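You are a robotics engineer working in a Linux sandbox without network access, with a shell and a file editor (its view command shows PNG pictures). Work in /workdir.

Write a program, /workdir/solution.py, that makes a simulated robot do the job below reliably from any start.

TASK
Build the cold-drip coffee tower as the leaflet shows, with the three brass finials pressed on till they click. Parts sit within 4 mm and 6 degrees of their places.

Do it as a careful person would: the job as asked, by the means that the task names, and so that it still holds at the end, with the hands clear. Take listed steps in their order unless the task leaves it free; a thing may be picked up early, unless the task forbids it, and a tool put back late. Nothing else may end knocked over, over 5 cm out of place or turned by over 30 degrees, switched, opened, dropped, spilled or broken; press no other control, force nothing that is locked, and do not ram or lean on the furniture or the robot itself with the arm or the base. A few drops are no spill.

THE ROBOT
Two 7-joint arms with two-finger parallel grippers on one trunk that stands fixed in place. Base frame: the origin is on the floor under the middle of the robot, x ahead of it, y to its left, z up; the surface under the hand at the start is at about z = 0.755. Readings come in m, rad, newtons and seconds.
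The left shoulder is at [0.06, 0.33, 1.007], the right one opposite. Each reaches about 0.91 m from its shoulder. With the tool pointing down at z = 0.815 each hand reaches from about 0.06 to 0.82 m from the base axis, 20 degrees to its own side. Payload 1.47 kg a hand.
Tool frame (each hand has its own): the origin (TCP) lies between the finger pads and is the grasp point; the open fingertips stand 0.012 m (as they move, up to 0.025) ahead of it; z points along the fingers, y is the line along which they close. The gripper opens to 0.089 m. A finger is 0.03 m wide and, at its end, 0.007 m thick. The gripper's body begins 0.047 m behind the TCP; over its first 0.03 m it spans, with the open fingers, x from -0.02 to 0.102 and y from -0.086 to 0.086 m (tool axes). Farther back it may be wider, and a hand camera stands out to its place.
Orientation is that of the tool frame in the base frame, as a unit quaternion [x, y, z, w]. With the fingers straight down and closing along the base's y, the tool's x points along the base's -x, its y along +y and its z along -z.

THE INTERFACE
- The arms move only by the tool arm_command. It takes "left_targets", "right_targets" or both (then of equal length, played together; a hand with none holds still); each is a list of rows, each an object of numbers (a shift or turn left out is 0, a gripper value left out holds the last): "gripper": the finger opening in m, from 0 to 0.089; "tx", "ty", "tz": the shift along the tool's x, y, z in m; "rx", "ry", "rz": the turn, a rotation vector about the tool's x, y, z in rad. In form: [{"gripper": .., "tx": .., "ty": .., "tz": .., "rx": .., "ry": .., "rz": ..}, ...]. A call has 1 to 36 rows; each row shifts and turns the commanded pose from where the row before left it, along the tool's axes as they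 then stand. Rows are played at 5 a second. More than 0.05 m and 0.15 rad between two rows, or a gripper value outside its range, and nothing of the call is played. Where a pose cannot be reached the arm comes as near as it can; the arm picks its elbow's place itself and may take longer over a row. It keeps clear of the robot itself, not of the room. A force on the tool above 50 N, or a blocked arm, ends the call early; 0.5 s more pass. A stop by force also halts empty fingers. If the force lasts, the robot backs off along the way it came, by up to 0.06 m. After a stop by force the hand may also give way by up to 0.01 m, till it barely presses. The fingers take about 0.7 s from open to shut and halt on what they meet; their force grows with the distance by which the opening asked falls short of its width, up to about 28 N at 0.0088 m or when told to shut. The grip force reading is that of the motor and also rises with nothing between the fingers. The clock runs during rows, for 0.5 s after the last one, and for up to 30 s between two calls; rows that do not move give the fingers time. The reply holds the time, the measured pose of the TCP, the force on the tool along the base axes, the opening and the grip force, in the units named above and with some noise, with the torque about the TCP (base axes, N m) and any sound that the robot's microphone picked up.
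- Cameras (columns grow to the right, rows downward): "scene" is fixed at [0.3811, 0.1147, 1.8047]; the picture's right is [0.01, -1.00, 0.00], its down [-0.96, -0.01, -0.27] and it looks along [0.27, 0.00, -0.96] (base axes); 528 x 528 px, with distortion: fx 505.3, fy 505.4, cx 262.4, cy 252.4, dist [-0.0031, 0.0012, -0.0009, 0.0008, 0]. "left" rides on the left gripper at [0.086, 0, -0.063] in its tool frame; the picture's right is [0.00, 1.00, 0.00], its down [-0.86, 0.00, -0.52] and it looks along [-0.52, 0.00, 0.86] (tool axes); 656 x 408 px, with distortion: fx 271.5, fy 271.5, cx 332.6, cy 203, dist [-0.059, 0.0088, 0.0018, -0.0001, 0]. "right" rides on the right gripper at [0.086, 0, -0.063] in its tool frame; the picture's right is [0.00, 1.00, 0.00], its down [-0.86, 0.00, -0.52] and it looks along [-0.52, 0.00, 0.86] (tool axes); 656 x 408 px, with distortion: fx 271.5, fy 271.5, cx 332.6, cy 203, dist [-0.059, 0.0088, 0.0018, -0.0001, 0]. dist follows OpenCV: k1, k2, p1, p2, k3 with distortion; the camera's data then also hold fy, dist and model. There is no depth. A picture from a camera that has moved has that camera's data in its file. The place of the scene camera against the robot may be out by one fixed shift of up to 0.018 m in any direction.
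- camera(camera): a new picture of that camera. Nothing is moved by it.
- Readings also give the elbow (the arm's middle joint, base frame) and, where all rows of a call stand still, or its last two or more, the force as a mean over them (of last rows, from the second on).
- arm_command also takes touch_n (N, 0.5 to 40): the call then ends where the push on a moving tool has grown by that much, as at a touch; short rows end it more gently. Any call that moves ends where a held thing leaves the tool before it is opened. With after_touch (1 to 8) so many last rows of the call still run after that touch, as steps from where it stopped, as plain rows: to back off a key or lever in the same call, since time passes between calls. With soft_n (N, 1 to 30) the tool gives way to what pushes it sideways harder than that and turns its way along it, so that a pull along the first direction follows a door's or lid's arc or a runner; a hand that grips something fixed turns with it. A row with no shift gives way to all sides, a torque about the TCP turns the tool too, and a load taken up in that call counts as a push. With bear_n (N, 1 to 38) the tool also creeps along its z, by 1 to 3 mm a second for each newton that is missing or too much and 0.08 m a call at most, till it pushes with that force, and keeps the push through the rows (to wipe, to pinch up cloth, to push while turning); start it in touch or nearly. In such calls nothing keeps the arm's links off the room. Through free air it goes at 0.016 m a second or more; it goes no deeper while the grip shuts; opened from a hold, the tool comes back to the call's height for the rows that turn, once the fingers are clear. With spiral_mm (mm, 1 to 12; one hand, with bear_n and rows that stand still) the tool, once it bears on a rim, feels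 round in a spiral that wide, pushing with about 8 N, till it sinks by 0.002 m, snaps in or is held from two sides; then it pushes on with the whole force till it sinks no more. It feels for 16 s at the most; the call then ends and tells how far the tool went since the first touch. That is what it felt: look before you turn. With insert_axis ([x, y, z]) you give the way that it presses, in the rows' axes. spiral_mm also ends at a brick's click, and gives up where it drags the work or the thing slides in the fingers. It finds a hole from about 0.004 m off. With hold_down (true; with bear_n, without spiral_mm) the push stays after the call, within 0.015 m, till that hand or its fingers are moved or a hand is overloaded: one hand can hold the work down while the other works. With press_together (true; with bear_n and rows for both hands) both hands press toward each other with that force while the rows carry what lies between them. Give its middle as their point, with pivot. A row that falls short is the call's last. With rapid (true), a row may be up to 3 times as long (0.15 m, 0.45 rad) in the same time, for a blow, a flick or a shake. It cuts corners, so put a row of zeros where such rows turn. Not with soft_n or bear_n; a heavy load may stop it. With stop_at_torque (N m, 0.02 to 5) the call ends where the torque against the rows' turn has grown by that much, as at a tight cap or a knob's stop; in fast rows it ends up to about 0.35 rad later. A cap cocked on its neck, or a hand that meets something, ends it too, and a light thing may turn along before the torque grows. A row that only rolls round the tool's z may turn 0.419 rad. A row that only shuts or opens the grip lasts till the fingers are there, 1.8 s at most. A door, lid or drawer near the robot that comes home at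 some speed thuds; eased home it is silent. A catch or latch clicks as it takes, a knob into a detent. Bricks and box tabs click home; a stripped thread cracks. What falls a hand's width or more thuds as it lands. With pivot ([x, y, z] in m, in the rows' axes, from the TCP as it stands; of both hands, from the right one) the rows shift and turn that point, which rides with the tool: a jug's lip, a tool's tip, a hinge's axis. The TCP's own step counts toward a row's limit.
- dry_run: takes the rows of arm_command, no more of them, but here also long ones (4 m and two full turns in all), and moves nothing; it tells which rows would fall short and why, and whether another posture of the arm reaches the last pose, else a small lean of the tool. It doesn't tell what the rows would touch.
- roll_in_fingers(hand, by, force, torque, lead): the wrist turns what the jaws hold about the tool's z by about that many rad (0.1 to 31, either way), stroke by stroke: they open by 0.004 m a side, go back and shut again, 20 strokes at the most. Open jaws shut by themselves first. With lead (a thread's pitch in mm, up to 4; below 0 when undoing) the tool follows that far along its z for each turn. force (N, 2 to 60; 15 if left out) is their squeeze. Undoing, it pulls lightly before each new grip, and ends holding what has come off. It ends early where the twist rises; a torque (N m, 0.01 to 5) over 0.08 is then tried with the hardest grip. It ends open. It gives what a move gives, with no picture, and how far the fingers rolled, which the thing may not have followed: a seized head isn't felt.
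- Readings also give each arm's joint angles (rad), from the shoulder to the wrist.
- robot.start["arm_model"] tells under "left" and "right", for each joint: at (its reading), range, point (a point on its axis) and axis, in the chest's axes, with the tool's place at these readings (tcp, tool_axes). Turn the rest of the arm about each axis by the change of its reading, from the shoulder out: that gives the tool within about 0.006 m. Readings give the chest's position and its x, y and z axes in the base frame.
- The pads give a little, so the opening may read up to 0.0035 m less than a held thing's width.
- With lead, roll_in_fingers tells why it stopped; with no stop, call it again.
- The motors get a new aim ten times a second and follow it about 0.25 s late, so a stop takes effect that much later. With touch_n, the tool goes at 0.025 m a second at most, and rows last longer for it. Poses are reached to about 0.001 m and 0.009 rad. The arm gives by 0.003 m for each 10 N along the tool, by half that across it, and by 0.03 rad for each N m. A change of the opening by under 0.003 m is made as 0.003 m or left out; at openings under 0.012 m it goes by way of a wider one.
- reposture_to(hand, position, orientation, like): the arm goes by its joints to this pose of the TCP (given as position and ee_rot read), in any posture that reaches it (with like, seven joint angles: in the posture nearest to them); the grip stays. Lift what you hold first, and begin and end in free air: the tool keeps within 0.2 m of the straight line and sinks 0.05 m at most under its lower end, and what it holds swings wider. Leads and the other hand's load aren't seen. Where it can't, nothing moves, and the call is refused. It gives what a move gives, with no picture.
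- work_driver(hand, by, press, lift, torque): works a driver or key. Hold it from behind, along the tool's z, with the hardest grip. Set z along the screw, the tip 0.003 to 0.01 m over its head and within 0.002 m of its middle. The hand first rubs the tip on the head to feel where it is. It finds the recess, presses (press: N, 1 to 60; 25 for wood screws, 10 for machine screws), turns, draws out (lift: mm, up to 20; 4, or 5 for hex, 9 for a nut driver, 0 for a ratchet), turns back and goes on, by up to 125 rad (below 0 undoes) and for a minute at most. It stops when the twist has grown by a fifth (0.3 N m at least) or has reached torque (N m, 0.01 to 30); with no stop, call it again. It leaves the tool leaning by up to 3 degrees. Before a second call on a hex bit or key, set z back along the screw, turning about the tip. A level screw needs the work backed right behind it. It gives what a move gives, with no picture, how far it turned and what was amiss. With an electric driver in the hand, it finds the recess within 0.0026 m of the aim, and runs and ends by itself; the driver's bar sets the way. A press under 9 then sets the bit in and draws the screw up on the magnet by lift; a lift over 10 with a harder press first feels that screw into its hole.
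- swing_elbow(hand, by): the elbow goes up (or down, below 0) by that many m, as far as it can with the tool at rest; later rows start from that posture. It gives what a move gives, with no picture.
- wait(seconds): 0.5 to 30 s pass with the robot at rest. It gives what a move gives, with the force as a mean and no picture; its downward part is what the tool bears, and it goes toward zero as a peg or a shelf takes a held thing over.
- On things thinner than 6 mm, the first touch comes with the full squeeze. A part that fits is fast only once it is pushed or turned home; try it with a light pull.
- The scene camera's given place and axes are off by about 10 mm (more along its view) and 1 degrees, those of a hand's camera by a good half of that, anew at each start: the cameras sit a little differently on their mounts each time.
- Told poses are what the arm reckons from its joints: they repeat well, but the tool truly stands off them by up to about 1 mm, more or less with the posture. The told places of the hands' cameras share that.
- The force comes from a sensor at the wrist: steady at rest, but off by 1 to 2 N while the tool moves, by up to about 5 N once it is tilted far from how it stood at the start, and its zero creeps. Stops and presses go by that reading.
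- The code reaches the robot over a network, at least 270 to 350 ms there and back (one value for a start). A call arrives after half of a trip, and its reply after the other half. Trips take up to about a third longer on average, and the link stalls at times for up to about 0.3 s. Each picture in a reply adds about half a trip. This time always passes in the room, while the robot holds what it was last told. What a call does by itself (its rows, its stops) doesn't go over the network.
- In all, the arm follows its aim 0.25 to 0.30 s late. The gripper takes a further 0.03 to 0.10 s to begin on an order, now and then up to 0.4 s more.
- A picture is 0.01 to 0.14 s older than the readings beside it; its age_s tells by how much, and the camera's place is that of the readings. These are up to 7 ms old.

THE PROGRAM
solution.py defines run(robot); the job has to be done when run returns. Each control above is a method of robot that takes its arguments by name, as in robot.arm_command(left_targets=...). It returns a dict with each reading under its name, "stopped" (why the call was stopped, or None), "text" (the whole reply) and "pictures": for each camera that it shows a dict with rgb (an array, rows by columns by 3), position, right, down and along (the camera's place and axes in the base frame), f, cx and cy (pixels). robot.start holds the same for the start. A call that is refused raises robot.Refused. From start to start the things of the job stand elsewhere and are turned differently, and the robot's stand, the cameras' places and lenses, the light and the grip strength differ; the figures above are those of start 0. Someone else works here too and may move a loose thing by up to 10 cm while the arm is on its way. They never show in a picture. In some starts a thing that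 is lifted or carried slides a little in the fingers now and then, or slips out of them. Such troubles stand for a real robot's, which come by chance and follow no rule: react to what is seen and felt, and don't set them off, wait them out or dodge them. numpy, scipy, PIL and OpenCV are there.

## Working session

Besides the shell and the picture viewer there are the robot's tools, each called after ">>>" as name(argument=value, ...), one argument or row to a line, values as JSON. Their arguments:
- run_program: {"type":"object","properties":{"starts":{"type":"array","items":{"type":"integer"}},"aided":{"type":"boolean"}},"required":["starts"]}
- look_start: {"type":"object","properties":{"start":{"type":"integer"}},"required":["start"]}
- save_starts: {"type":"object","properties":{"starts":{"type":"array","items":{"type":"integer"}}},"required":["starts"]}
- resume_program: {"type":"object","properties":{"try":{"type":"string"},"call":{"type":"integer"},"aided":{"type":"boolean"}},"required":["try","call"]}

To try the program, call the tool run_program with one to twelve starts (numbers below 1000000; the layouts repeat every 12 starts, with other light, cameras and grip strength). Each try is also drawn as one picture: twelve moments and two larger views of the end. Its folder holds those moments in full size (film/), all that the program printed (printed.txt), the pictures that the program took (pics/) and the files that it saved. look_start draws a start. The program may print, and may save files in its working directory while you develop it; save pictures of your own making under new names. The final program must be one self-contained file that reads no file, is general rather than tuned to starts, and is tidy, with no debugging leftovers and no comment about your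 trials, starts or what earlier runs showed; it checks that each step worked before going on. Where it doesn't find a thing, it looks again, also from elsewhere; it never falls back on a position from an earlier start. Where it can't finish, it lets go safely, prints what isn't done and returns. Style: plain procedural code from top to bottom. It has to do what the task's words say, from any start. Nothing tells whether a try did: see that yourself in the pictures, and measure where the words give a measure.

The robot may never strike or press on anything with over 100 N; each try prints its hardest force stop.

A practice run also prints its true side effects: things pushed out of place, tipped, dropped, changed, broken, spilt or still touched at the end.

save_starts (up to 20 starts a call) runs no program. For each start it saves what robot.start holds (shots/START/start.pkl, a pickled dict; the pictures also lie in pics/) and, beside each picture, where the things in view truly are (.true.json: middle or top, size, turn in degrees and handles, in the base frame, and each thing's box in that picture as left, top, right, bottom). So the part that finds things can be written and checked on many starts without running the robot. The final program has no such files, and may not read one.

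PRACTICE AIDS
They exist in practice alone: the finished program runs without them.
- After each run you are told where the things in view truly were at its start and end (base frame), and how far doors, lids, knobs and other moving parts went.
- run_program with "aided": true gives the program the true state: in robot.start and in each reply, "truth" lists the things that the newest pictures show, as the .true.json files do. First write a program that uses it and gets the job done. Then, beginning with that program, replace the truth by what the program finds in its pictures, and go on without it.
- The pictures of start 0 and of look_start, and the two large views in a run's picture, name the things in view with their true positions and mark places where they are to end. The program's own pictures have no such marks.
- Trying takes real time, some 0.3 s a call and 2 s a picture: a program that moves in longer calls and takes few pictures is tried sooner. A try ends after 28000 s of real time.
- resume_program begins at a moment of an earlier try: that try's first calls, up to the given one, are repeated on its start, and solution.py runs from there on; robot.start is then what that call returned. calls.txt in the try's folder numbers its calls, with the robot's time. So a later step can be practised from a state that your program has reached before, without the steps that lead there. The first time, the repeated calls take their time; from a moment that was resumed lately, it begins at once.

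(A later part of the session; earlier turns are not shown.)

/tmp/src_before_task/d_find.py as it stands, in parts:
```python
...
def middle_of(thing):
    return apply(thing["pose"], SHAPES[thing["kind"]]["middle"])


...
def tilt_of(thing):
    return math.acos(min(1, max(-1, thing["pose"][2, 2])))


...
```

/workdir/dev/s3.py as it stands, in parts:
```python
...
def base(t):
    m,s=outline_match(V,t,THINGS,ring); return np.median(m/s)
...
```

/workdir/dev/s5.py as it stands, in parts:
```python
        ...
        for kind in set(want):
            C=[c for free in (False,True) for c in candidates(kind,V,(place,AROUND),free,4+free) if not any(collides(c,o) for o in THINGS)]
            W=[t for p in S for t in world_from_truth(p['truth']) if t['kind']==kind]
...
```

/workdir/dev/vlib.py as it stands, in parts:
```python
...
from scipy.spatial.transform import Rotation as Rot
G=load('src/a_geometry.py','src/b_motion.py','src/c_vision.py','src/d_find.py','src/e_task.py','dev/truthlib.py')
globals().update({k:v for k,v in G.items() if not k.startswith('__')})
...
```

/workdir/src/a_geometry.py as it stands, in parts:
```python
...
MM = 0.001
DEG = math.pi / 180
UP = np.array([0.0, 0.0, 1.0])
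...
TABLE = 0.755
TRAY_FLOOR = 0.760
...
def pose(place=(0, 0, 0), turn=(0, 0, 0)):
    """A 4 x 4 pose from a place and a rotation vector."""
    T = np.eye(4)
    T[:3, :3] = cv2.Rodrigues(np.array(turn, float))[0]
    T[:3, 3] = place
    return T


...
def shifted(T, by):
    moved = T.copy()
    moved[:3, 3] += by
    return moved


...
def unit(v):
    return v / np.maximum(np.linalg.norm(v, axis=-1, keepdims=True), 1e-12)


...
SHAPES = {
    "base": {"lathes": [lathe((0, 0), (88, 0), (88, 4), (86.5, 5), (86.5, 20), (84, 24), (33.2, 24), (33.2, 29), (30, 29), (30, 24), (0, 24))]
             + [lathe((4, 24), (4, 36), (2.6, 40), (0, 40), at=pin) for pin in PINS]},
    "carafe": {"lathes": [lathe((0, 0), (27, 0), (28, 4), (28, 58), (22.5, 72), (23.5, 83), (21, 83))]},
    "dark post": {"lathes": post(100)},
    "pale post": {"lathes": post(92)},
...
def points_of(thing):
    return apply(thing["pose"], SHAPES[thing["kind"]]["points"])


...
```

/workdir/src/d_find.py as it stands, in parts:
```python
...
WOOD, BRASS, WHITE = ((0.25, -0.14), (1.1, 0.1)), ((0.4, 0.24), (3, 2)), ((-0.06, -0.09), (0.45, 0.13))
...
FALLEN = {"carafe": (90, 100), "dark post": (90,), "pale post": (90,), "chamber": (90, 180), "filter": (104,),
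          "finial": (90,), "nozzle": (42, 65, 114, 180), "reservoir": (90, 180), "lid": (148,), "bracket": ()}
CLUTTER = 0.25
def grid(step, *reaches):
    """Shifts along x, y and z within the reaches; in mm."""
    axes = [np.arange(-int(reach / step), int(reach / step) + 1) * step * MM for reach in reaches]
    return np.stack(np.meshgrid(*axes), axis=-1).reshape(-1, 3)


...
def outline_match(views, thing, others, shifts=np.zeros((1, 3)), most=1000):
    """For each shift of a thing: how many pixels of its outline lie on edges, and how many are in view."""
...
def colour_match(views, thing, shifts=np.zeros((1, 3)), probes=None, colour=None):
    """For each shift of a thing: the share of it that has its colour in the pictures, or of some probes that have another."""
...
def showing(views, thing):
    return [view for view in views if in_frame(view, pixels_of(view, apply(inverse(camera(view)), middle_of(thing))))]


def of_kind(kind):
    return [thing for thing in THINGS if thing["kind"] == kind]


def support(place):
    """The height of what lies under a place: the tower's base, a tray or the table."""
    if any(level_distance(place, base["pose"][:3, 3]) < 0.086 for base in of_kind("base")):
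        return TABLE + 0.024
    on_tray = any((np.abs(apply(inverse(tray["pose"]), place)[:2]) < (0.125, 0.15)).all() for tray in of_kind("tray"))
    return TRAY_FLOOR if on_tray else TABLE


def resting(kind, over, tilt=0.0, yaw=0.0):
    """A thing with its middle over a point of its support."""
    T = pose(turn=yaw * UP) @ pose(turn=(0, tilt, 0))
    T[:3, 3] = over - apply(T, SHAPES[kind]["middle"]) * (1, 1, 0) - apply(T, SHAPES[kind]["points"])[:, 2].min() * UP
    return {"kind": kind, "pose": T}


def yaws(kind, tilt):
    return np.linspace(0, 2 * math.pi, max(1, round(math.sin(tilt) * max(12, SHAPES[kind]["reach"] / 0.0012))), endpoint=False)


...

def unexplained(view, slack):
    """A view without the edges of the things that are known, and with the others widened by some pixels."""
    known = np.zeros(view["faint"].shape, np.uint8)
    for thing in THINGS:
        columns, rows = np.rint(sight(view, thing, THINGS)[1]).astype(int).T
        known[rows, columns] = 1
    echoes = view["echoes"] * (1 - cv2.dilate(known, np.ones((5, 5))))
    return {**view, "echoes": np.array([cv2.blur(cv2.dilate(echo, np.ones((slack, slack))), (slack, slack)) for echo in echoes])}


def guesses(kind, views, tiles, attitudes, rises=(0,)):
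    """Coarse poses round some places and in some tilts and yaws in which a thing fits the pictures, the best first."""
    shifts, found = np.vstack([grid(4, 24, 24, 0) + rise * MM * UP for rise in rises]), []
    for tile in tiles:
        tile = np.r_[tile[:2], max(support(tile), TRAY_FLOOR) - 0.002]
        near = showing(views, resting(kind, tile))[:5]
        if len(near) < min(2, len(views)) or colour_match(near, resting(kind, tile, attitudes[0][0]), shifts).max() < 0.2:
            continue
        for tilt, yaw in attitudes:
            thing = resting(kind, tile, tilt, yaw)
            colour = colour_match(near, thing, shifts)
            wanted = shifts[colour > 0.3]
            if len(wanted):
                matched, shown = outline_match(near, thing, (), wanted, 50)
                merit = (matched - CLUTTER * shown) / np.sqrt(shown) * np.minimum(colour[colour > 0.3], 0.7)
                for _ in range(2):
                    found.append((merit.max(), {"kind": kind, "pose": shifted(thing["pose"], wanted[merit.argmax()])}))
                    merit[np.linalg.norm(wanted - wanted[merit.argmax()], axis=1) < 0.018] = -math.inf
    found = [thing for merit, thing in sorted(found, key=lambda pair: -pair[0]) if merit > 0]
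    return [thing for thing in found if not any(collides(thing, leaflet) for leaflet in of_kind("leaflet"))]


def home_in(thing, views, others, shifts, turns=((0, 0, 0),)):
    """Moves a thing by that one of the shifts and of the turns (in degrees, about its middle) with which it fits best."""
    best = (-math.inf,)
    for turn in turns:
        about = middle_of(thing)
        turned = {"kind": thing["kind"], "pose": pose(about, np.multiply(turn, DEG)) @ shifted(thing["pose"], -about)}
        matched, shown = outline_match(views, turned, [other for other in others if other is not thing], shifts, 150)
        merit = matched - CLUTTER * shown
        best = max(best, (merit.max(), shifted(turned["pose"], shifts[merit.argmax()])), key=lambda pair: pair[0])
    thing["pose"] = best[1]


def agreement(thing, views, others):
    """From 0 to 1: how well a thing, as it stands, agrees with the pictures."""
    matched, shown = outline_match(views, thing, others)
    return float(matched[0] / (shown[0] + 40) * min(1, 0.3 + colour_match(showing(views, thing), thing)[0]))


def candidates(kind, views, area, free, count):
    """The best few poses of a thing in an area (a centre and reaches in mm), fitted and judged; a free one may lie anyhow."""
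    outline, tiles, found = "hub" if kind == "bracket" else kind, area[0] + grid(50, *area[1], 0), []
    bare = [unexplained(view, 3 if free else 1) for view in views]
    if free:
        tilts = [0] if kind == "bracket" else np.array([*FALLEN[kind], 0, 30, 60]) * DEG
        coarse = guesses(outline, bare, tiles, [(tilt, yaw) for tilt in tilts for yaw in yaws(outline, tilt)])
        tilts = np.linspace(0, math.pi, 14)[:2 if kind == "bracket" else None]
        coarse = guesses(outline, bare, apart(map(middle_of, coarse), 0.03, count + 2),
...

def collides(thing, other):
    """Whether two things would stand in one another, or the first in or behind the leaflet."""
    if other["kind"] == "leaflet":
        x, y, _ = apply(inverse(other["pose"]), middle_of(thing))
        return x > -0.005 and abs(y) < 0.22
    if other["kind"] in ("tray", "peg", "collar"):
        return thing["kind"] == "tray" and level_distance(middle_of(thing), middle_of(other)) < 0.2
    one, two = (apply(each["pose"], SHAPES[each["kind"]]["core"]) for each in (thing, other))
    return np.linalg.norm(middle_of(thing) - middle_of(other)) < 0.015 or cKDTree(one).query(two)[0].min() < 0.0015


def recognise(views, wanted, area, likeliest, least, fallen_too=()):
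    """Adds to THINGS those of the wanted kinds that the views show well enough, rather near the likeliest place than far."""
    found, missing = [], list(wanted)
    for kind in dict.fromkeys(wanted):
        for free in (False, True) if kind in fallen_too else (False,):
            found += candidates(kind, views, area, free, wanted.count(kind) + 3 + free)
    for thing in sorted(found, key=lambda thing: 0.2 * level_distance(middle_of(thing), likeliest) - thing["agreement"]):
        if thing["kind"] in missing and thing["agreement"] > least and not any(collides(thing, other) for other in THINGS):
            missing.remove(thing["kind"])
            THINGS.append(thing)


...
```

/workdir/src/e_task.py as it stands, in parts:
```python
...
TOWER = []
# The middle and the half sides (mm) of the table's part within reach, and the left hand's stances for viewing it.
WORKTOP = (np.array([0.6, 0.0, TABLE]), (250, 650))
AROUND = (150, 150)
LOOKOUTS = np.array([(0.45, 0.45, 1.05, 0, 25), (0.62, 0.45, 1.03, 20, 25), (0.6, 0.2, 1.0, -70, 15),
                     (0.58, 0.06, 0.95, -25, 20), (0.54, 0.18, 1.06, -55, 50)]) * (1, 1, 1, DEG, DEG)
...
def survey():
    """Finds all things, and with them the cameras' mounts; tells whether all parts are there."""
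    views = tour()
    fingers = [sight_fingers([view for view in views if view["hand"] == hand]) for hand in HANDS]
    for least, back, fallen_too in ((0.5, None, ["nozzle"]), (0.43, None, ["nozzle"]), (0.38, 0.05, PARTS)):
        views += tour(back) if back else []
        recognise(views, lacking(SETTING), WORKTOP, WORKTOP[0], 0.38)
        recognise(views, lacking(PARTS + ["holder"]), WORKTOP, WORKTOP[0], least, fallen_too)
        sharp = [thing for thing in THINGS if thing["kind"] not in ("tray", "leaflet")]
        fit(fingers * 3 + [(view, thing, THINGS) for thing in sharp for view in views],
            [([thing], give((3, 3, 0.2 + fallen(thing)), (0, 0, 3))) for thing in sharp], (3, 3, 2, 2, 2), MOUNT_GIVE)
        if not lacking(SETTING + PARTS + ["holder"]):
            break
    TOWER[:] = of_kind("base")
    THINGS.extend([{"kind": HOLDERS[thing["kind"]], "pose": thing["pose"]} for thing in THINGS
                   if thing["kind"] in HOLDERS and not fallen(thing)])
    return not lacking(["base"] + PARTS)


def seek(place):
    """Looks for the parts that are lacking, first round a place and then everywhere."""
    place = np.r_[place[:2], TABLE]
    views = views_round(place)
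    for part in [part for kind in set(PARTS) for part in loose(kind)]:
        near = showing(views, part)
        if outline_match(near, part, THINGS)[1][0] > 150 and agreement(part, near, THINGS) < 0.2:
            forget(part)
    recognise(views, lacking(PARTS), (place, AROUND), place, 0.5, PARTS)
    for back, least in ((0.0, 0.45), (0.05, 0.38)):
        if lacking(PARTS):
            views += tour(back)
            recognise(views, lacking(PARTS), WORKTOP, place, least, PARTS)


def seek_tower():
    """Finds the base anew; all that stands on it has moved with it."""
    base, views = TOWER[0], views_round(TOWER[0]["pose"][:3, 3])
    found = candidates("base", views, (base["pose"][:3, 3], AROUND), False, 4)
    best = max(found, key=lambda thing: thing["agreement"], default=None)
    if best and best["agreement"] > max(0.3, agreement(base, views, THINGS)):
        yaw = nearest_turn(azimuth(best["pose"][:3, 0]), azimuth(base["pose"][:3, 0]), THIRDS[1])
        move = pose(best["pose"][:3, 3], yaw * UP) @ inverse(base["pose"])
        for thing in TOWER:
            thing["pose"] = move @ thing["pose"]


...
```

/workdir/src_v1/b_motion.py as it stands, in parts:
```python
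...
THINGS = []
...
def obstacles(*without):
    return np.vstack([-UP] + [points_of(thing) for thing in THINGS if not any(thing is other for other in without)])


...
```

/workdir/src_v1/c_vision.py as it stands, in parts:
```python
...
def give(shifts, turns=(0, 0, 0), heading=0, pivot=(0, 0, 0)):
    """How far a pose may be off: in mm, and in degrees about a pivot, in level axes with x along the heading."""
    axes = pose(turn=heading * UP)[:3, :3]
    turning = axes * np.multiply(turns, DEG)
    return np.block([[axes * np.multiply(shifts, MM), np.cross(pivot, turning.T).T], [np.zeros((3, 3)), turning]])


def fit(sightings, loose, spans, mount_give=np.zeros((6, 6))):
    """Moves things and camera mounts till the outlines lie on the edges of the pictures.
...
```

```bash
cd /workdir && python - <<'E'
s=open('src/d_find.py').read()
old=s[s.index('def candidates('):s.index('def collides(')]
new='''def unlike(things, count, gap, angle):
    """The first few of the things that differ from one another, and from the known ones, by a gap or an angle."""
    kept = []
    for thing in things:
        if len(kept) < count and all(np.linalg.norm(middle_of(thing) - middle_of(other)) > gap
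                                     or thing["pose"][:3, 2] @ other["pose"][:3, 2] < math.cos(angle * DEG)
                                     for other in kept + of_kind(thing["kind"])):
            kept.append(thing)
    return kept


def standing_candidates(kind, views, tiles, count):
    """The best few upright poses of a thing round some places, each fitted and judged."""
    attitudes = [(0, yaw * DEG) for yaw in (range(-9, 10, 3) if kind in ("leaflet", "tray") else (0,))]
    found = unlike(guesses(kind, [unexplained(view, 1) for view in views], tiles, attitudes), count, 0.012, 180)
    for thing in found:
        near = showing(views, thing)
        thing["pose"][2, 3] = TABLE if kind in ("base", "tray", "leaflet") else support(middle_of(thing))
        home_in(thing, near, THINGS, grid(1, 5, 5, 0), spins(thing))
        fit([(view, thing, THINGS) for view in near], [([thing], give((3, 3, 0), (0, 0, 5)))], (3, 2, 2))
        thing["agreement"] = agreement(thing, views, THINGS)
    return found


def fallen_candidates(kind, views, tiles, count):
    """The same for a part that may lie or lean anyhow; where nothing props it up, it has one of its resting tilts."""
    bare, props, found = [unexplained(view, 3) for view in views], cKDTree(obstacles()), []
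    rough, fine = ([0], [0, 10]) if kind == "bracket" else ([*FALLEN[kind], 0, 30, 60], np.linspace(0, 180, 14))
    for place in unlike(guesses(kind, bare, tiles, attitudes_of(kind, rough)), count, 0.03, 180):
        found += unlike(guesses(kind, bare, [middle_of(place)], attitudes_of(kind, fine), (0, 9)), 4, 0.008, 18)
    for thing in found:
        near = showing(views, thing)
        home_in(thing, near, THINGS, grid(1, 5, 5, 0), spins(thing))
        for step, shown in ((7, showing(bare, thing)), (3, near)):
            home_in(thing, shown, THINGS, grid(1.5, 4.5, 4.5, 4.5), grid(step, step, step, 0) / MM @ thing["pose"][:3, :3].T)
        fit([(view, thing, THINGS) for view in near], [([thing], give((3, 3, 3), (5, 5, 5)))], (4, 3, 2, 2))
        lean = min((tilt_of(thing["pose"]) - tilt * DEG for tilt in (0, *FALLEN[kind])), key=abs)
        if props.query(points_of(thing))[0].min() > 0.01:
            thing["pose"], lean = turned(thing, lean * unit(np.cross(thing["pose"][:3, 2], UP))), 0
            thing["pose"][2, 3] += support(middle_of(thing)) - points_of(thing)[:, 2].min()
            fit([(view, thing, THINGS) for view in near], [([thing], give((3, 3, 0.3), (1, 1, 5)))], (3, 2, 2))
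        pin = np.outer(SHAPES[kind]["height"] - np.linspace(0.004, 0.02, 6), UP)
        pinless = "post" in kind and colour_match(near, thing, probes=pin, colour=BRASS)[0] < 0.2
        thing["agreement"] = agreement(thing, views, THINGS) - 0.02 - 0.05 * (abs(lean) > 8 * DEG) - 0.15 * pinless
    return found


'''
s=s.replace(old,new)
old=s[s.index('def yaws('):s.index('def unexplained(')]
new='''def attitudes_of(kind, tilts):
    """Pairs of a tilt and a yaw, all round for each of some tilts in degrees."""
    round_count = max(12, SHAPES[kind]["reach"] / 0.0012)
    return [(tilt, yaw) for tilt in np.multiply(tilts, DEG)
            for yaw in np.linspace(0, 2 * math.pi, max(1, round(math.sin(tilt) * round_count)), endpoint=False)]


def spins(thing):
    """The turns about its own axis, in degrees, that make a thing look different."""
    return np.outer(range(0, 120, 4) if thing["kind"] in ("base", "bracket") else (0,), thing["pose"][:3, 2])


def turned(thing, turn):
    """The pose of a thing after a turn about its middle."""
    return pose(middle_of(thing), turn) @ shifted(thing["pose"], -middle_of(thing))


'''
s=s.replace(old,new)
old=s[s.index('def guesses('):s.index('def agreement(')]
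new='''def guesses(kind, views, tiles, attitudes, rises=(0,)):
    """Coarse poses round some places and in some attitudes in which a thing fits the pictures, the best first."""
    outline = "hub" if kind == "bracket" else kind
    shifts, found = np.vstack([grid(4, 24, 24, 0) + rise * MM * UP for rise in rises]), []
    for tile in tiles:
        tile = np.r_[tile[:2], max(support(tile), TRAY_FLOOR) - 0.002]
        near = showing(views, resting(outline, tile))[:6]
        if len(near) < min(2, len(views)) or colour_match(near, resting(outline, tile, attitudes[0][0]), shifts).max() < 0.2:
            continue
        for tilt, yaw in attitudes:
            thing = resting(outline, tile, tilt, yaw)
            colour = colour_match(near, thing, shifts)
            wanted = shifts[colour > 0.3]
            if len(wanted):
                matched, shown = outline_match(near, thing, (), wanted, 50)
                merit = (matched - CLUTTER * shown) / np.sqrt(shown) * np.minimum(colour[colour > 0.3], 0.7)
                for _ in range(2):
                    found.append((merit.max(), {"kind": kind, "pose": shifted(thing["pose"], wanted[merit.argmax()])}))
                    merit[np.linalg.norm(wanted - wanted[merit.argmax()], axis=1) < 0.018] = -math.inf
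    found = [thing for merit, thing in sorted(found, key=lambda pair: -pair[0]) if merit > 0]
    return [thing for thing in found if not any(collides(thing, leaflet) for leaflet in of_kind("leaflet"))]


def home_in(thing, views, others, shifts, turns=((0, 0, 0),)):
    """Moves a thing by that one of the shifts and of the turns, in degrees, with which it fits best."""
    best, others = (-math.inf,), [other for other in others if other is not thing]
    for turn in turns:
        trial = {"kind": thing["kind"], "pose": turned(thing, np.multiply(turn, DEG))}
        matched, shown = outline_match(views, trial, others, shifts, 150)
        merit = matched - CLUTTER * shown
        best = max(best, (merit.max(), shifted(trial["pose"], shifts[merit.argmax()])), key=lambda pair: pair[0])
    thing["pose"] = best[1]


'''
s=s.replace(old,new)
old=s[s.index('    found, missing = [], list(wanted)'):s.index('    for thing in sorted(found, key=lambda thing: 0.2')]
new='''    found, missing = [], list(wanted)
    for kind in dict.fromkeys(wanted):
        found += standing_candidates(kind, views, tiles, wanted.count(kind) + 3)
        found += fallen_candidates(kind, views, tiles, wanted.count(kind) + 4) if kind in fallen_too else []
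'''
s=s.replace(old,new).replace('def recognise(views, wanted, area,','def recognise(views, wanted, tiles,')
open('src/d_find.py','w').write(s)
s=open('src/e_task.py').read()
old=s[s.index("# The middle and the half sides"):s.index("LOOKOUTS = ")]
new='''# Places all over the table's part within reach and all round a place, and the left hand's stances for viewing the table.
AHEAD = np.array([0.6, 0.0, TABLE])
WORKTOP, AROUND = AHEAD + grid(50, 250, 650, 0), grid(50, 150, 150, 0)
'''
s=s.replace(old,new).replace('WORKTOP[0]','AHEAD').replace('(place, AROUND), place','place + AROUND, place')
s=s.replace('candidates("base", views, (base["pose"][:3, 3], AROUND), False, 4)','standing_candidates("base", views, base["pose"][:3, 3] + AROUND, 4)')
open('src/e_task.py','w').write(s)
s=open('dev/s5.py').read()
s=s.replace("for free in (False,True) for c in candidates(kind,V,(place,AROUND),free,4+free)","for c in standing_candidates(kind,V,place+AROUND,4)+fallen_candidates(kind,V,place+AROUND,5)")
open('dev/s5.py','w').write(s)
E
cd dev; export OMP_NUM_THREADS=1; (timeout 570 python s5.py 009_start105 009_start104 186 385 707 857 1198 325 > /tmp/oa.txt 2>&1 &  timeout 570 python s5.py 009_start102 009_start101 009_start100 806 1075 468 242 550 677 328 > /tmp/ob.txt 2>&1; wait); cat /tmp/oa.txt /tmp/ob.txt | cut -c1-170
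```

```text
start105 186.1 ['dark post'] 40s 0.65 tilt 86/86 err [-1. -0. -2.] | 0.41 tilt 94/86 err [-11.  21.  -3.]
start105 385.7 ['dark post'] 42s 0.65 tilt 98/99 err [-1.  0. -1.] | 0.38 tilt 82/99 err [-11.  22.   3.]
start105 707.5 ['filter'] 30s 0.57 tilt 104/104 err [-0. -1. -0.] | 0.24 tilt 34/104 err [20. 48. 29.]
start105 857.5 ['pale post'] 17s 0.66 tilt 71/70 err [-0. -0. -2.] | 0.49 tilt 109/70 err [ 16.  15. -10.]
start105 1198.5 ['pale post'] 24s 0.58 tilt 70/70 err [-1. -0. -1.] | 0.40 tilt 109/70 err [ 16.  15. -10.]
start104 325.9 ['chamber'] 26s 0.63 tilt 51/51 err [ 1. -0.  0.] | 0.45 tilt 128/51 err [4. 9. 7.]
start102 806.9 ['nozzle'] 4s 0.53 tilt 114/114 err [-1. -1. -0.] | 0.31 tilt 0/114 err [-0. -2. -1.]
start102 1075.8 ['lid'] 19s 0.56 tilt 76/75 err [-1. -0. -1.] | 0.23 tilt 120/75 err [147. 219. -12.]
start101 242.7 ['dark post'] 50s 0.67 tilt 89/90 err [-0.  0.  1.] | 0.39 tilt 89/90 err [22. 10.  1.]
start101 328.6 ['bracket'] 8s 0.62 tilt 0/0 err [-10. -14.   0.] | 0.09 tilt 0/0 err [-222.  -45.   -5.]
start101 468.5 ['filter'] 28s 0.64 tilt 21/21 err [-0.  1.  2.] | 0.24 tilt 104/21 err [-180.   18.  -24.]
start100 550.3 ['finial'] 3s 0.56 tilt 85/0 err [   5. -233. -237.] | 0.42 tilt 42/0 err [   5. -234. -237.]
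start100 677.7 ['finial'] 3s 0.55 tilt 90/0 err [-106. -115. -239.] | 0.30 tilt 90/0 err [-107. -117. -239.]
```

```bash
cd /workdir; ls; wc -l src/*.py dev/*.py; cat dev/build.sh
```

```text
__pycache__
dev
pics
runs
shots
solution.py
src
src_v1
start0
v
   214 src/a_geometry.py
   302 src/b_motion.py
   205 src/c_vision.py
   233 src/d_find.py
   351 src/e_task.py
   152 dev/aided1.py
    50 dev/ba0.py
    12 dev/cal.py
    30 dev/col.py
     7 dev/common.py
    29 dev/drops.py
    29 dev/e1.py
    44 dev/e2.py
    50 dev/fing.py
    27 dev/fing2.py
    48 dev/hough.py
     9 dev/l1.py
    63 dev/lib0.py
    45 dev/meas.py
    26 dev/mock.py
    45 dev/mock2.py
    11 dev/p1.py
     8 dev/p2.py
    21 dev/plan1.py
    30 dev/prof.py
    18 dev/s1.py
    10 dev/s2.py
    23 dev/s3.py
    11 dev/s4.py
    27 dev/s5.py
    22 dev/s6.py
    16 dev/s7.py
     7 dev/show.py
    17 dev/t1.py
    31 dev/t2.py
    11 dev/t3.py
     7 dev/t4.py
     7 dev/t5.py
   171 dev/trace.py
    34 dev/truthlib.py
    10 dev/v1.py
    18 dev/v10.py
    14 dev/v11.py
    12 dev/v12.py
    17 dev/v2.py
    12 dev/v3.py
    15 dev/v4.py
    14 dev/v5.py
    21 dev/v6.py
    11 dev/v7.py
    13 dev/v8.py
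    46 dev/v9.py
     6 dev/v9r.py
    12 dev/view.py
    47 dev/vlib.py
  2721 total
#!/bin/bash
cd /workdir; cat src/[a-e]_*.py > solution.py
if [ "$1" = dev ]; then cat dev/truthlib.py dev/trace.py $2 >> solution.py; fi
python -m py_compile solution.py && wc -l solution.py
```

```bash
cd /workdir; cat src/a_geometry.py src/b_motion.py
```

```text
"""Builds the cold-drip coffee tower with two arms and their hand cameras."""
import math

import cv2
import numpy as np
from scipy.spatial import cKDTree
from scipy.spatial.transform import Rotation

MM = 0.001
DEG = math.pi / 180
UP = np.array([0.0, 0.0, 1.0])
HANDS = ("left", "right")
SHOULDER = {"left": np.array([0.06, 0.33, 1.007]), "right": np.array([0.06, -0.33, 1.007])}
TABLE = 0.755
TRAY_FLOOR = 0.760
PIN_CIRCLE = 65
THIRDS = (0, 120 * DEG, 240 * DEG)


# ---------------------------------------------------------------- poses

def pose(place=(0, 0, 0), turn=(0, 0, 0)):
    """A 4 x 4 pose from a place and a rotation vector."""
    T = np.eye(4)
    T[:3, :3] = cv2.Rodrigues(np.array(turn, float))[0]
    T[:3, 3] = place
    return T


def inverse(T):
    return np.linalg.inv(T)


def apply(T, points):
    return np.asarray(points) @ T[:3, :3].T + T[:3, 3]


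def shifted(T, by):
    moved = T.copy()
    moved[:3, 3] += by
    return moved


def turn_between(A, B):
    """The rotation vector, in the axes of A, that turns A into B."""
    return Rotation.from_matrix(A[:3, :3].T @ B[:3, :3]).as_rotvec()


def blend(A, B, share):
    T = A @ pose(turn=share * turn_between(A, B))
    T[:3, 3] = A[:3, 3] + share * (B[:3, 3] - A[:3, 3])
    return T


def tool_pose(stance):
    """A stance is x, y, z, heading and tilt: the fingers point down and lean to the heading, the camera's side."""
    return pose(stance[:3], stance[3] * UP) @ pose(turn=(math.pi, 0, 0)) @ pose(turn=(0, stance[4], 0))


def raised(stance, by):
    return stance + np.array([0, 0, by, 0, 0])


def unit(v):
    return v / np.maximum(np.linalg.norm(v, axis=-1, keepdims=True), 1e-12)


def level(angle):
    return np.array([math.cos(angle), math.sin(angle), 0.0])


def azimuth(v):
    return math.atan2(v[1], v[0])


def nearest_turn(angle, near, period=2 * math.pi):
    """The angle, changed by whole periods so that it comes nearest to another."""
    return angle + period * round((near - angle) / period)


def tilt_of(T):
    return math.acos(min(1, max(-1, T[2, 2])))


def level_distance(a, b):
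    return math.hypot(a[0] - b[0], a[1] - b[1])


# ---------------------------------------------------------------- shapes, in mm from the middle of the foot

def lathe(*profile, at=(0, 0)):
    """A turned solid; its (radius, height) profile runs outwards at the foot and inwards at the top."""
    return np.array([*at, 0.0]) * MM, np.array(profile, float) * MM


def box(xs, ys, zs, frame=np.eye(4)):
    low, high = np.sort(np.array([xs, ys, zs], float).T, axis=0) * MM
    return frame @ pose((low + high) / 2), (high - low) / 2


def post(length):
    return [lathe((0, 0), (11, 0), (11, length - 2), (10.5, length), (4, length), (4, length + 20), (2.6, length + 24), (0, length + 24))]


PINS = [PIN_CIRCLE * level(a)[:2] for a in THIRDS]
HUB = lathe((18, 0), (29.2, 0), (29.2, 10), (18, 10), (18, 0))
SHAPES = {
    "base": {"lathes": [lathe((0, 0), (88, 0), (88, 4), (86.5, 5), (86.5, 20), (84, 24), (33.2, 24), (33.2, 29), (30, 29), (30, 24), (0, 24))]
             + [lathe((4, 24), (4, 36), (2.6, 40), (0, 40), at=pin) for pin in PINS]},
    "carafe": {"lathes": [lathe((0, 0), (27, 0), (28, 4), (28, 58), (22.5, 72), (23.5, 83), (21, 83))]},
    "dark post": {"lathes": post(100)},
    "pale post": {"lathes": post(92)},
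    "hub": {"lathes": [HUB]},
    "bracket": {"lathes": [HUB]
                + [lathe((4.7, 0), (12.5, 0), (12.5, 10), (4.7, 10), (4.7, 0), at=pin) for pin in PINS],
                "boxes": [box((27, 58), (-10, 10), (0, 10), pose(turn=a * UP)) for a in THIRDS]},
    "chamber": {"lathes": [lathe((0, 0), (16.7, 0), (16.7, 12), (25, 12), (26, 15), (26, 68), (23, 68))]},
    "filter": {"lathes": [lathe((0, 0), (22, 0), (22, 3), (2, 3), (2, 53), (6.2, 53), (6.2, 65), (5.3, 66), (0, 66))]},
    "finial": {"lathes": [lathe((0, 0), (9.7, 0), (9.7, 16.5), (9, 20.1), (6.9, 23.3), (3.7, 25.4), (0, 26))]},
    "nozzle": {"lathes": [lathe((0, 0), (2.7, 0), (2.7, 12), (16.7, 12), (16.7, 22), (20.8, 22), (20.8, 25), (13.4, 25),
                                (13.4, 41), (9.1, 41), (9.1, 27), (0, 27))]},
    "reservoir": {"lathes": [lathe((0, 0), (8, 0), (8, 14), (13, 14), (28, 23), (28, 86), (25, 86))]},
    "lid": {"lathes": [lathe((0, 0), (24, 0), (24, 6), (28.5, 6), (28.5, 12), (8, 12), (8, 25), (6, 27), (0, 27))]},
    "holder": {"lathes": [lathe((21, 0), (21, 28), (18, 28), (18, 0))]},
    "peg": {"lathes": [lathe((4, 0), (4, 14), (0, 14))]},
    "collar": {"lathes": [lathe((13, 0), (13, 14), (9, 14), (9, 0))]},
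    "tray": {"boxes": [box((122 * side, 125 * side), (-140, 140), (0, 12)) for side in (-1, 1)]
             + [box((-115, 115), (147 * side, 150 * side), (0, 12)) for side in (-1, 1)]},
    "leaflet": {"boxes": [box((0, 3), (-210, 210), (0, 297), pose(turn=(0, 30 * DEG, 0)))]},
}


def fingertip(opening):
    """How far the fingertips stand ahead of the tool's origin."""
    return 0.0245 - 2.7 * (opening - 0.021) ** 2


def hand_boxes(opening):
    """The hand as boxes in the tool frame, the fingers first."""
    gap, tip = opening / 2 / MM, fingertip(opening) / MM
    boxes = []
    for xs, ys, zs in (((-15.5, 15.5), (gap, gap + 6.5), (tip - 40, tip)),
                       ((-7, 7), (gap, gap + 13), (tip - 40, tip - 17)),
                       ((-19, 19), (gap, gap + 16), (tip - 62, tip - 38)),
                       ((-12, 12), (gap, gap + 29), (tip - 62, tip - 47)),
                       ((-12, 12), (gap, gap + 42), (-100, tip - 57))):
        boxes += [box(xs, side * np.array(ys), zs) for side in (-1, 1)]
    return boxes + [box((-33, 33), (-53, 53), (-100, -47)), box((-40, 40), (-55, 55), (-190, -100)),
                    box((-50, 50), (-50, 50), (-300, -190)), box((66, 112), (-20, 20), (-102, -56)),
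                    box((30, 80), (-8, 8), (-130, -80))]


def surface_points(shape, spacing):
    """Points all over a shape."""
    points = []
    for centre, profile in shape.get("lathes", ()):
        for a, b in zip(profile, profile[1:]):
            for r, z in np.linspace(a, b, 2 + int(np.linalg.norm(b - a) / spacing)):
                angles = np.linspace(0, 2 * math.pi, 4 + int(2 * math.pi * r / spacing), endpoint=False)
                points.append(centre + np.c_[r * np.cos(angles), r * np.sin(angles), np.full(len(angles), z)])
    for frame, half in shape.get("boxes", ()):
        axes = [np.linspace(-h, h, 2 + int(2 * h / spacing)) for h in half]
        points.append(apply(frame, np.stack(np.meshgrid(*axes), -1).reshape(-1, 3)))
    return np.vstack(points)


for name, outline in SHAPES.items():
    outline["points"] = surface_points(outline, 0.012 if name in ("leaflet", "base", "tray") else 0.005)
    outline["height"] = outline["points"][:, 2].max()
    outline["radius"] = np.linalg.norm(outline["points"][:, :2], axis=1).max()
    outline["middle"] = outline["height"] / 2 * UP
    inward = 0 if name in ("bracket", "hub") else 0.2
    outline["core"] = outline["points"] + inward * (outline["middle"] - outline["points"])
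    girth = np.linalg.norm(outline["points"][:, :2], axis=1)
    outline["probes"] = np.random.default_rng(0).choice(outline["points"], 30, p=girth / girth.sum()) * (1 - inward, 1 - inward, 1)
    outline["reach"] = np.linalg.norm(outline["points"] - outline["middle"], axis=1).max()


def points_of(thing):
    return apply(thing["pose"], SHAPES[thing["kind"]]["points"])


def middle_of(thing):
    return apply(thing["pose"], SHAPES[thing["kind"]]["middle"])


def box_distance(boxes, points):
    """The least distance from any of the points to any of the boxes; below zero inside."""
    least = 1.0
    for frame, half in boxes if len(points) else ():
        beyond = np.abs((points - frame[:3, 3]) @ frame[:3, :3]) - half
        distance = np.linalg.norm(np.maximum(beyond, 0), axis=1) + np.minimum(beyond.max(axis=1), 0)
        least = min(least, distance.min())
    return least


def arm_posture(hand, tool):
    """Stretch (1 is straight), wrist joints 5 to 7, wrist and elbow with the elbow up."""
    axis = tool[:3, 2]
    flange = tool[:3, 3] - 0.247 * axis - SHOULDER[hand]
    out = level(azimuth(flange))
    offset = unit(out + 0.3 * UP - (out + 0.3 * UP) @ axis * axis)
    for _ in range(8):
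        wrist = flange - 0.076 * offset
        span, out = np.linalg.norm(wrist), level(azimuth(wrist))
        slope = math.asin(wrist[2] / span) - math.acos(np.clip((span ** 2 + 0.0347) / (0.7024 * span), -1, 1))
        forearm = out * math.cos(slope - 0.2225) + UP * math.sin(slope - 0.2225)
        bend = math.atan2(forearm @ offset, forearm @ axis)
        offset = unit(offset + 2 * (forearm - forearm @ axis * axis))
    elbow = wrist - 0.3512 * (out * math.cos(slope) + UP * math.sin(slope))
    hinge = np.cross(offset, axis)
    roll = math.acos(np.clip(hinge @ np.cross(UP, out), -1, 1))
    spin = math.atan2(offset @ tool[:3, 1], offset @ tool[:3, 0])
    return span / 0.6489, roll, bend, spin, wrist + SHOULDER[hand], elbow + SHOULDER[hand]


# ---------------------------------------------------------------- moving

RIG = {}
THINGS = []
PARK = {"left": np.array([0.45, 0.45, 1.05, 0, 25 * DEG]), "right": np.array([0.45, -0.45, 1.05, 0, 25 * DEG])}
PARK_JOINTS = [-0.33, -0.55, 0, 2.45, 0.17, 0.83, -0.45]
OPEN = 0.089
STILL = {"tz": 0.0}
DEAD_BAND = np.diag([0.0005] * 3 + [0.004] * 3) ** 2


def reading(hand, name):
    return np.array(RIG["now"][hand + "_" + name])


def tool(hand):
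    return pose(reading(hand, "position"), Rotation.from_quat(reading(hand, "ee_rot")).as_rotvec())


def stance_of(T, near=0.0):
    return np.array([*T[:3, 3], nearest_turn(azimuth(T[:3, 1]) + math.pi / 2, near), math.atan2(T[2, 0], -T[2, 2])])


def aimed(hand):
    """The stance that the hand has been told to keep."""
    return stance_of(RIG[hand]["aim"], RIG[hand]["heading"])


def along(stances, step, swing):
    """The stances on the way through the given ones, at most a step and a swing apart."""
    way = []
    for a, b in zip(stances, stances[1:]):
        count = math.ceil(max(np.linalg.norm((b - a)[:3]) / step, np.linalg.norm((b - a)[3:]) / swing, 1e-6))
        way += list(np.linspace(a, b, count + 1)[1:])
    return way


def order(control, **arguments):
    """Calls a control of the robot and listens for clicks; tells whether it ran to its end."""
    try:
        RIG["now"] = getattr(RIG["robot"], control)(**arguments)
    except RIG["robot"].Refused:
        return False
    RIG["clicked"] |= any(sound in str(RIG["now"].get("heard")) for sound in ("snap", "click"))
    return not RIG["now"].get("stopped")


def play(hand, rows, **options):
    return all(order("arm_command", **{hand + "_targets": rows[first:first + 36]}, **options) for first in range(0, len(rows), 36))


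def track_aim(hand, aim, finished):
    """Rows add to the commanded pose, which readings show only within a dead band: a Kalman filter follows it."""
    reached, moved = tool(hand), aim[:3, 3] - RIG[hand]["aim"][:3, 3]
    off = np.r_[reached[:3, 3] - aim[:3, 3], aim[:3, :3] @ turn_between(aim, reached)]
    lever = np.eye(6)
    lever[:3, 3:] = np.cross(np.eye(3), -moved)
    drift = 0.0002 + 0.001 * np.linalg.norm(moved) + (0 if finished else 0.0005)
    doubt = lever @ RIG[hand]["doubt"] @ lever.T + np.diag([drift] * 3 + [0.0005] * 3) ** 2
    if np.linalg.norm(off[:3]) > 0.006 or np.linalg.norm(off[3:]) > 0.04:
        doubt = doubt + 400 * DEAD_BAND
    gain = doubt @ np.linalg.inv(doubt + DEAD_BAND)
    change = gain @ off
    RIG[hand]["aim"] = shifted(aim @ pose(turn=aim[:3, :3].T @ change[3:]), change[:3])
    RIG[hand]["doubt"] = doubt - gain @ doubt


def glide(hand, stances, step=0.035, settle=2, opening=None, pressing=False, **options):
    """Moves through the stances in straight lines; tells whether nothing stopped it."""
    aim, rows, corners = RIG[hand]["aim"], [], [aimed(hand), *stances]
    for stance in along(corners, step, 0.13):
        goal = tool_pose(stance)
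        change = [*(inverse(aim) @ goal)[:3, 3], *turn_between(aim, goal)]
        rows.append(dict(zip(("tx", "ty", "tz", "rx", "ry", "rz"), map(float, change))))
        aim = goal
    if opening is not None:
        rows[0]["gripper"] = float(min(opening, OPEN))
    finished, end = play(hand, rows + [STILL] * settle, **options), corners[-1]
    if not finished:
        reached = tool(hand)
        end = min([corners[0], *along(corners, 0.0003, 0.003)],
                  key=lambda stance: np.linalg.norm((stance - stance_of(reached, stance[3])) * (1, 1, 1, 0.1, 0.1)))
    RIG[hand]["heading"] = end[3]
    if pressing and finished:
        RIG[hand]["aim"] = aim
    else:
        track_aim(hand, tool_pose(end), finished)
    return finished


def set_fingers(hand, opening):
    play(hand, [{"gripper": float(np.clip(opening, 0, OPEN))}, STILL])


def reposture(hand):
    """Takes the parked stance with the elbow up and the wrist straight."""
    place = tool_pose(PARK[hand])
    order("reposture_to", hand=hand, position=place[:3, 3].tolist(), like=PARK_JOINTS,
          orientation=Rotation.from_matrix(place[:3, :3]).as_quat().tolist())
    RIG[hand].update(aim=tool(hand), doubt=DEAD_BAND, heading=0.0)


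def raise_elbow(hand):
    """Brings the elbow back up, where the planner expects it."""
    sag = arm_posture(hand, tool(hand))[5][2] - reading(hand, "elbow")[2]
    if sag > 0.03:
        order("swing_elbow", hand=hand, by=float(sag))
        play(hand, [STILL] * 2)
        track_aim(hand, RIG[hand]["aim"], False)


# ---------------------------------------------------------------- planning ways

def obstacles(*without):
    return np.vstack([-UP] + [points_of(thing) for thing in THINGS if not any(thing is other for other in without)])


def outward(hand, place):
    return azimuth(place[:3] - SHOULDER[hand])


def strain(hand, stance):
    """How awkward a stance is for the arm: 0 is easy, above 1 it is out of the question."""
    stretch, roll, bend, spin = arm_posture(hand, tool_pose(stance))[:4]
    return max(0, (stretch - 0.88) / 0.095, (roll - 0.9) / 0.7, (0.65 - bend) / 0.4, (abs(spin) - 1.7) / 1.2)


def room(hand, stance, boxes, points):
    """The least distance of hand and forearm from the points, and of all but the fingertips from the trays."""
    T = tool_pose(stance)
    near = apply(inverse(T), points)
    near = near[(np.abs(near[:, :2] - (0.03, 0)) < 0.13).all(axis=1) & (near[:, 2] < 0.07)]
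    wrist, elbow = arm_posture(hand, T)[4:]
    share = np.clip((points - wrist) @ (elbow - wrist) / 0.123, 0, 1)
    forearm = np.linalg.norm(points - wrist - share[:, None] * (elbow - wrist), axis=1).min(initial=1) - 0.085
    lowest = min(T[2] @ frame[:, 3] - np.abs(T[2, :3]) @ half for frame, half in boxes[2:]) if T[2, 3] < 0.9 else T[2, 3]
    return min(box_distance(boxes, near), forearm, lowest - TRAY_FLOOR, 0.04)


def route(hand, goal, opening, load=None):
    """Stances that lead to the goal on a low, clear way; the load is the thing in the hand."""
    start, boxes, points = aimed(hand), hand_boxes(opening), obstacles(load)
    tree = cKDTree(points)
    carried = apply(load["grip"], SHAPES[load["kind"]]["points"]) if load else fingertip(opening) * UP[None]

    def margin(stance):
        held = apply(tool_pose(stance), carried)
        gap = min(tree.query(held, distance_upper_bound=0.04)[0].min(), held[:, 2].min() - TRAY_FLOOR)
        return min(gap, room(hand, stance, boxes, points))

    ends = [(stance, margin(stance), strain(hand, stance)) for stance in (start, goal)]
    ways = [[goal]]
    for height in np.arange(min(start[2], goal[2]), max(start[2], goal[2], 1.0) + 0.2, 0.025):
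        first, last = (raised(stance, max(0, height - stance[2])) for stance in (start, goal))
        ways.append([first, last, goal])
        for back, upright in ((0.0, 0.4), (0.1, 1), (0.1, 0.4), (0.18, 0.4)):
            middle = (first + last) / 2 * (1, 1, 1, 1, upright) - (back, 0, 0, 0, 0)
            ways.append([first, middle, last, goal])
        easy = [np.r_[stance[:4], np.clip(stance[4], 15 * DEG, 25 * DEG)] for stance in (first, last)]
        for stub in (0.04, 1) if max(abs(start[4] - 20 * DEG), abs(goal[4] - 20 * DEG)) > 15 * DEG else ():
            out, home = (raised(end, min(stub, top[2] - end[2])) for end, top in ((start, first), (goal, last)))
            ways.append([out, *easy, home, goal])
    best = (math.inf, None)
    for length, way in sorted(((len(along([start, *way], 0.01, 0.04)), way) for way in ways), key=lambda pair: pair[0]):
        cost = length * 0.01
        for stance in along([start, *way], 0.02, 0.12):
            if cost >= best[0]:
                break
            wanted = min(0.025, *(gap + 0.15 * level_distance(stance, end) for end, gap, _ in ends))
            excess = strain(hand, stance) - max(0.9, *(awkward for _, _, awkward in ends))
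            cost = max(cost, length * 0.01 + 150 * max(0, wanted - 0.002 - margin(stance)) + 20 * max(0, excess))
        if cost < best[0]:
            best = (cost, way)
    return best[1]


def travel(hand, goal, opening=None, load=None):
    """Goes to a stance round all that is known; tells whether the hand got there."""
    arrived = glide(hand, route(hand, goal, max(reading(hand, "width"), opening or 0), load), opening=opening, settle=3)
    if arrived:
        raise_elbow(hand)
    return arrived and np.linalg.norm(tool(hand)[:3, 3] - goal[:3]) < 0.01


def park(hand):
    if np.linalg.norm(aimed(hand) - PARK[hand]) > 0.05:
        travel(hand, PARK[hand])
    if np.abs(reading(hand, "joint angles") - PARK_JOINTS).max() > 0.45:
        reposture(hand)


def make_way_for(hand):
    park(HANDS[hand == "left"])


def best_stance(hand, stances, opening, lift, points):
    """The cost and the best of some stances at about one place, which the hand comes down to from lift above."""
    boxes, choices, best = hand_boxes(opening), [], (math.inf, None)
    for stance in stances:
        awkward = max(strain(hand, stance), strain(hand, raised(stance, lift)))
        choices.append((awkward ** 2 + 20 * max(0, awkward - 1) + 0.1 * (stance[3] - outward(hand, stance)) ** 2, stance))
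    for cost, stance in sorted(choices, key=lambda pair: pair[0]):
        if cost < best[0]:
            tips = apply(tool_pose(stance), finger_corners(opening))[:, 2].min()
            apart = np.linalg.norm(points[:, :2] - stance[:2], axis=1)
            near = points[(apart < 0.5) & ((points[:, 2] > tips - 0.001) | (apart > 0.045 + opening / 2))]
            gap = min(room(hand, raised(stance, up), boxes, near) for up in (0, 0.02, 0.045, max(lift, 0.07)))
            cost += (max(0, 0.018 - gap) / 0.012) ** 2 + 3000 * max(0, 0.002 - gap)
            best = min(best, (cost, stance), key=lambda pair: pair[0])
    return best


# ---------------------------------------------------------------- planning grasps

# Width where the fingers take a part, lowest height for a fingertip, and the middle of the contact; in mm.
GRIPS = {"carafe": (56, 26, 43), "dark post": (22, 68, 86), "pale post": (22, 60, 78), "bracket": (20, 1.5, 10),
         "chamber": (52, 30, 48), "filter": (12.6, 50, 60), "finial": (19, 3, 11), "nozzle": (26.4, 27, 35),
         "reservoir": (56, 38, 56), "lid": (16, 14, 21)}
ABOVE = 0.07


def finger_corners(opening):
    return np.array([(x, 0, fingertip(opening) - back) for x in (-0.0155, 0.0155) for back in (0, 0.03)])


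def fallen(part):
    return tilt_of(part["pose"]) > 20 * DEG


def aligned(part, heading):
    """The nearest heading from which the fingers close squarely on a part."""
    if part["kind"] == "bracket":
        return nearest_turn(azimuth(part["pose"][:3, 0]) + math.pi, heading, THIRDS[1])
    return nearest_turn(azimuth(part["pose"][:3, 2]), heading, math.pi) if fallen(part) else heading


def headings(hand, place):
    return outward(hand, place) + np.arange(-120, 121, 10) * DEG


def distinct(stances):
    return list({round(stance[3], 4): stance for stance in stances}.values())


def grasp(part, heading, tilt):
    """The stance that takes a part, with the fingertips clear of its support; a bracket is taken by an arm."""
    at, (width, floor, middle) = part["pose"], np.array(GRIPS[part["kind"]]) * MM
    contact = apply(at, middle * UP) - level(heading) * (0.0426 if part["kind"] == "bracket" else 0)
    rise = min(contact[2] - points_of(part)[:, 2].min() - 0.0015, 0.014) if fallen(part) else middle - floor
    slope, side = math.tan(max(abs(tilt), 1e-6)), 1 if tilt >= 0 else -1
    ahead = (min(rise / slope, 0.031 / math.cos(tilt) - rise * slope) - rise * slope) / 2
    corner = contact - rise * UP - side * ahead * level(heading)
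    stance = np.array([*apply(tool_pose([*corner, heading, tilt]), (side * 0.0155, 0, -fingertip(width))), heading, tilt])
    if fallen(part):
        lowest = apply(inverse(at) @ tool_pose(stance), finger_corners(width))[:, 2].min()
        stance[:2] += max(0, floor - lowest) * at[:2, 2] / max(at[:2, 2] @ at[:2, 2], 0.5)
    return stance


def purchase(part, stance):
    """How deep the middle of the contact lies between the finger pads."""
    width, _, middle = np.array(GRIPS[part["kind"]]) * MM
    x, _, z = apply(inverse(tool_pose(stance)) @ part["pose"], middle * UP)
    return min(0.0155 - abs(x), fingertip(width) - z)


def holding_over(part, seat, heading):
    """The stance near a heading that has a held part, with its grip, at a seat; a leaning seat leaves the way of leaning free."""
    grip = part["grip"]
    tilt = math.atan2(grip[0, 2], -grip[2, 2])
    tilt -= math.copysign(tilt_of(seat), tilt)
    if part["kind"] == "bracket":
        own = azimuth((tool_pose([0, 0, 0, 0, tilt]) @ grip)[:3, 0])
        heading = nearest_turn(azimuth(seat[:3, 0]) - own, heading, THIRDS[1])
    return np.array([*(seat[:3, 3] - apply(tool_pose([0, 0, 0, heading, tilt]), grip[:3, 3])), heading, tilt])


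def plan_transfer(part, seat, lift, limit=math.inf):
    """The cost, if under a limit, and the hand, its opening and its stances at the part and at the seat."""
    width, points, best = GRIPS[part["kind"]][0] * MM, obstacles(part), (limit, None)
    own = "left" if part["pose"][1, 3] > seat[1, 3] else "right"
    tilts = range(-24 if fallen(part) else 24 if part["kind"] == "bracket" else 0, 61, 6)
    for hand in sorted(HANDS, key=lambda hand: hand != own):
        for tilt in sorted(np.array(tilts) * DEG, key=lambda tilt: abs(tilt - 15 * DEG)):
            picks = distinct(grasp(part, aligned(part, heading), tilt) for heading in headings(hand, part["pose"][:3, 3]))
            picks = [pick for pick in picks if abs(pick[3] - outward(hand, pick)) <= math.pi]
            for group in [[pick] for pick in picks] if fallen(part) else [picks]:
                held = {"kind": part["kind"], "grip": inverse(tool_pose(group[0])) @ part["pose"]}
                places = distinct(holding_over(held, seat, heading) for heading in headings(hand, seat[:3, 3]))
                cost = 0.8 * (places[0][4] - 15 * DEG) ** 2 + (hand != own) * (0.2 + 3 * abs(part["pose"][1, 3] - seat[1, 3]))
                cost += 1000 * max(0, 0.004 - purchase(part, group[0])) if fallen(part) else 0
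                if cost >= best[0] or not -30 * DEG < places[0][4] < 92 * DEG:
                    continue
                placing, place = best_stance(hand, places, width + 0.008, lift, points)
                for spare, extra in ((0.02, 0), (0.009, 1.5)):
                    if cost + placing + extra < best[0]:
                        picking, pick = best_stance(hand, group, width + spare - 0.002, ABOVE, points)
                        plan = {"hand": hand, "opening": width + spare, "pick": pick, "place": place}
                        best = min(best, (cost + placing + extra + picking, plan), key=lambda pair: pair[0])
    return best
```

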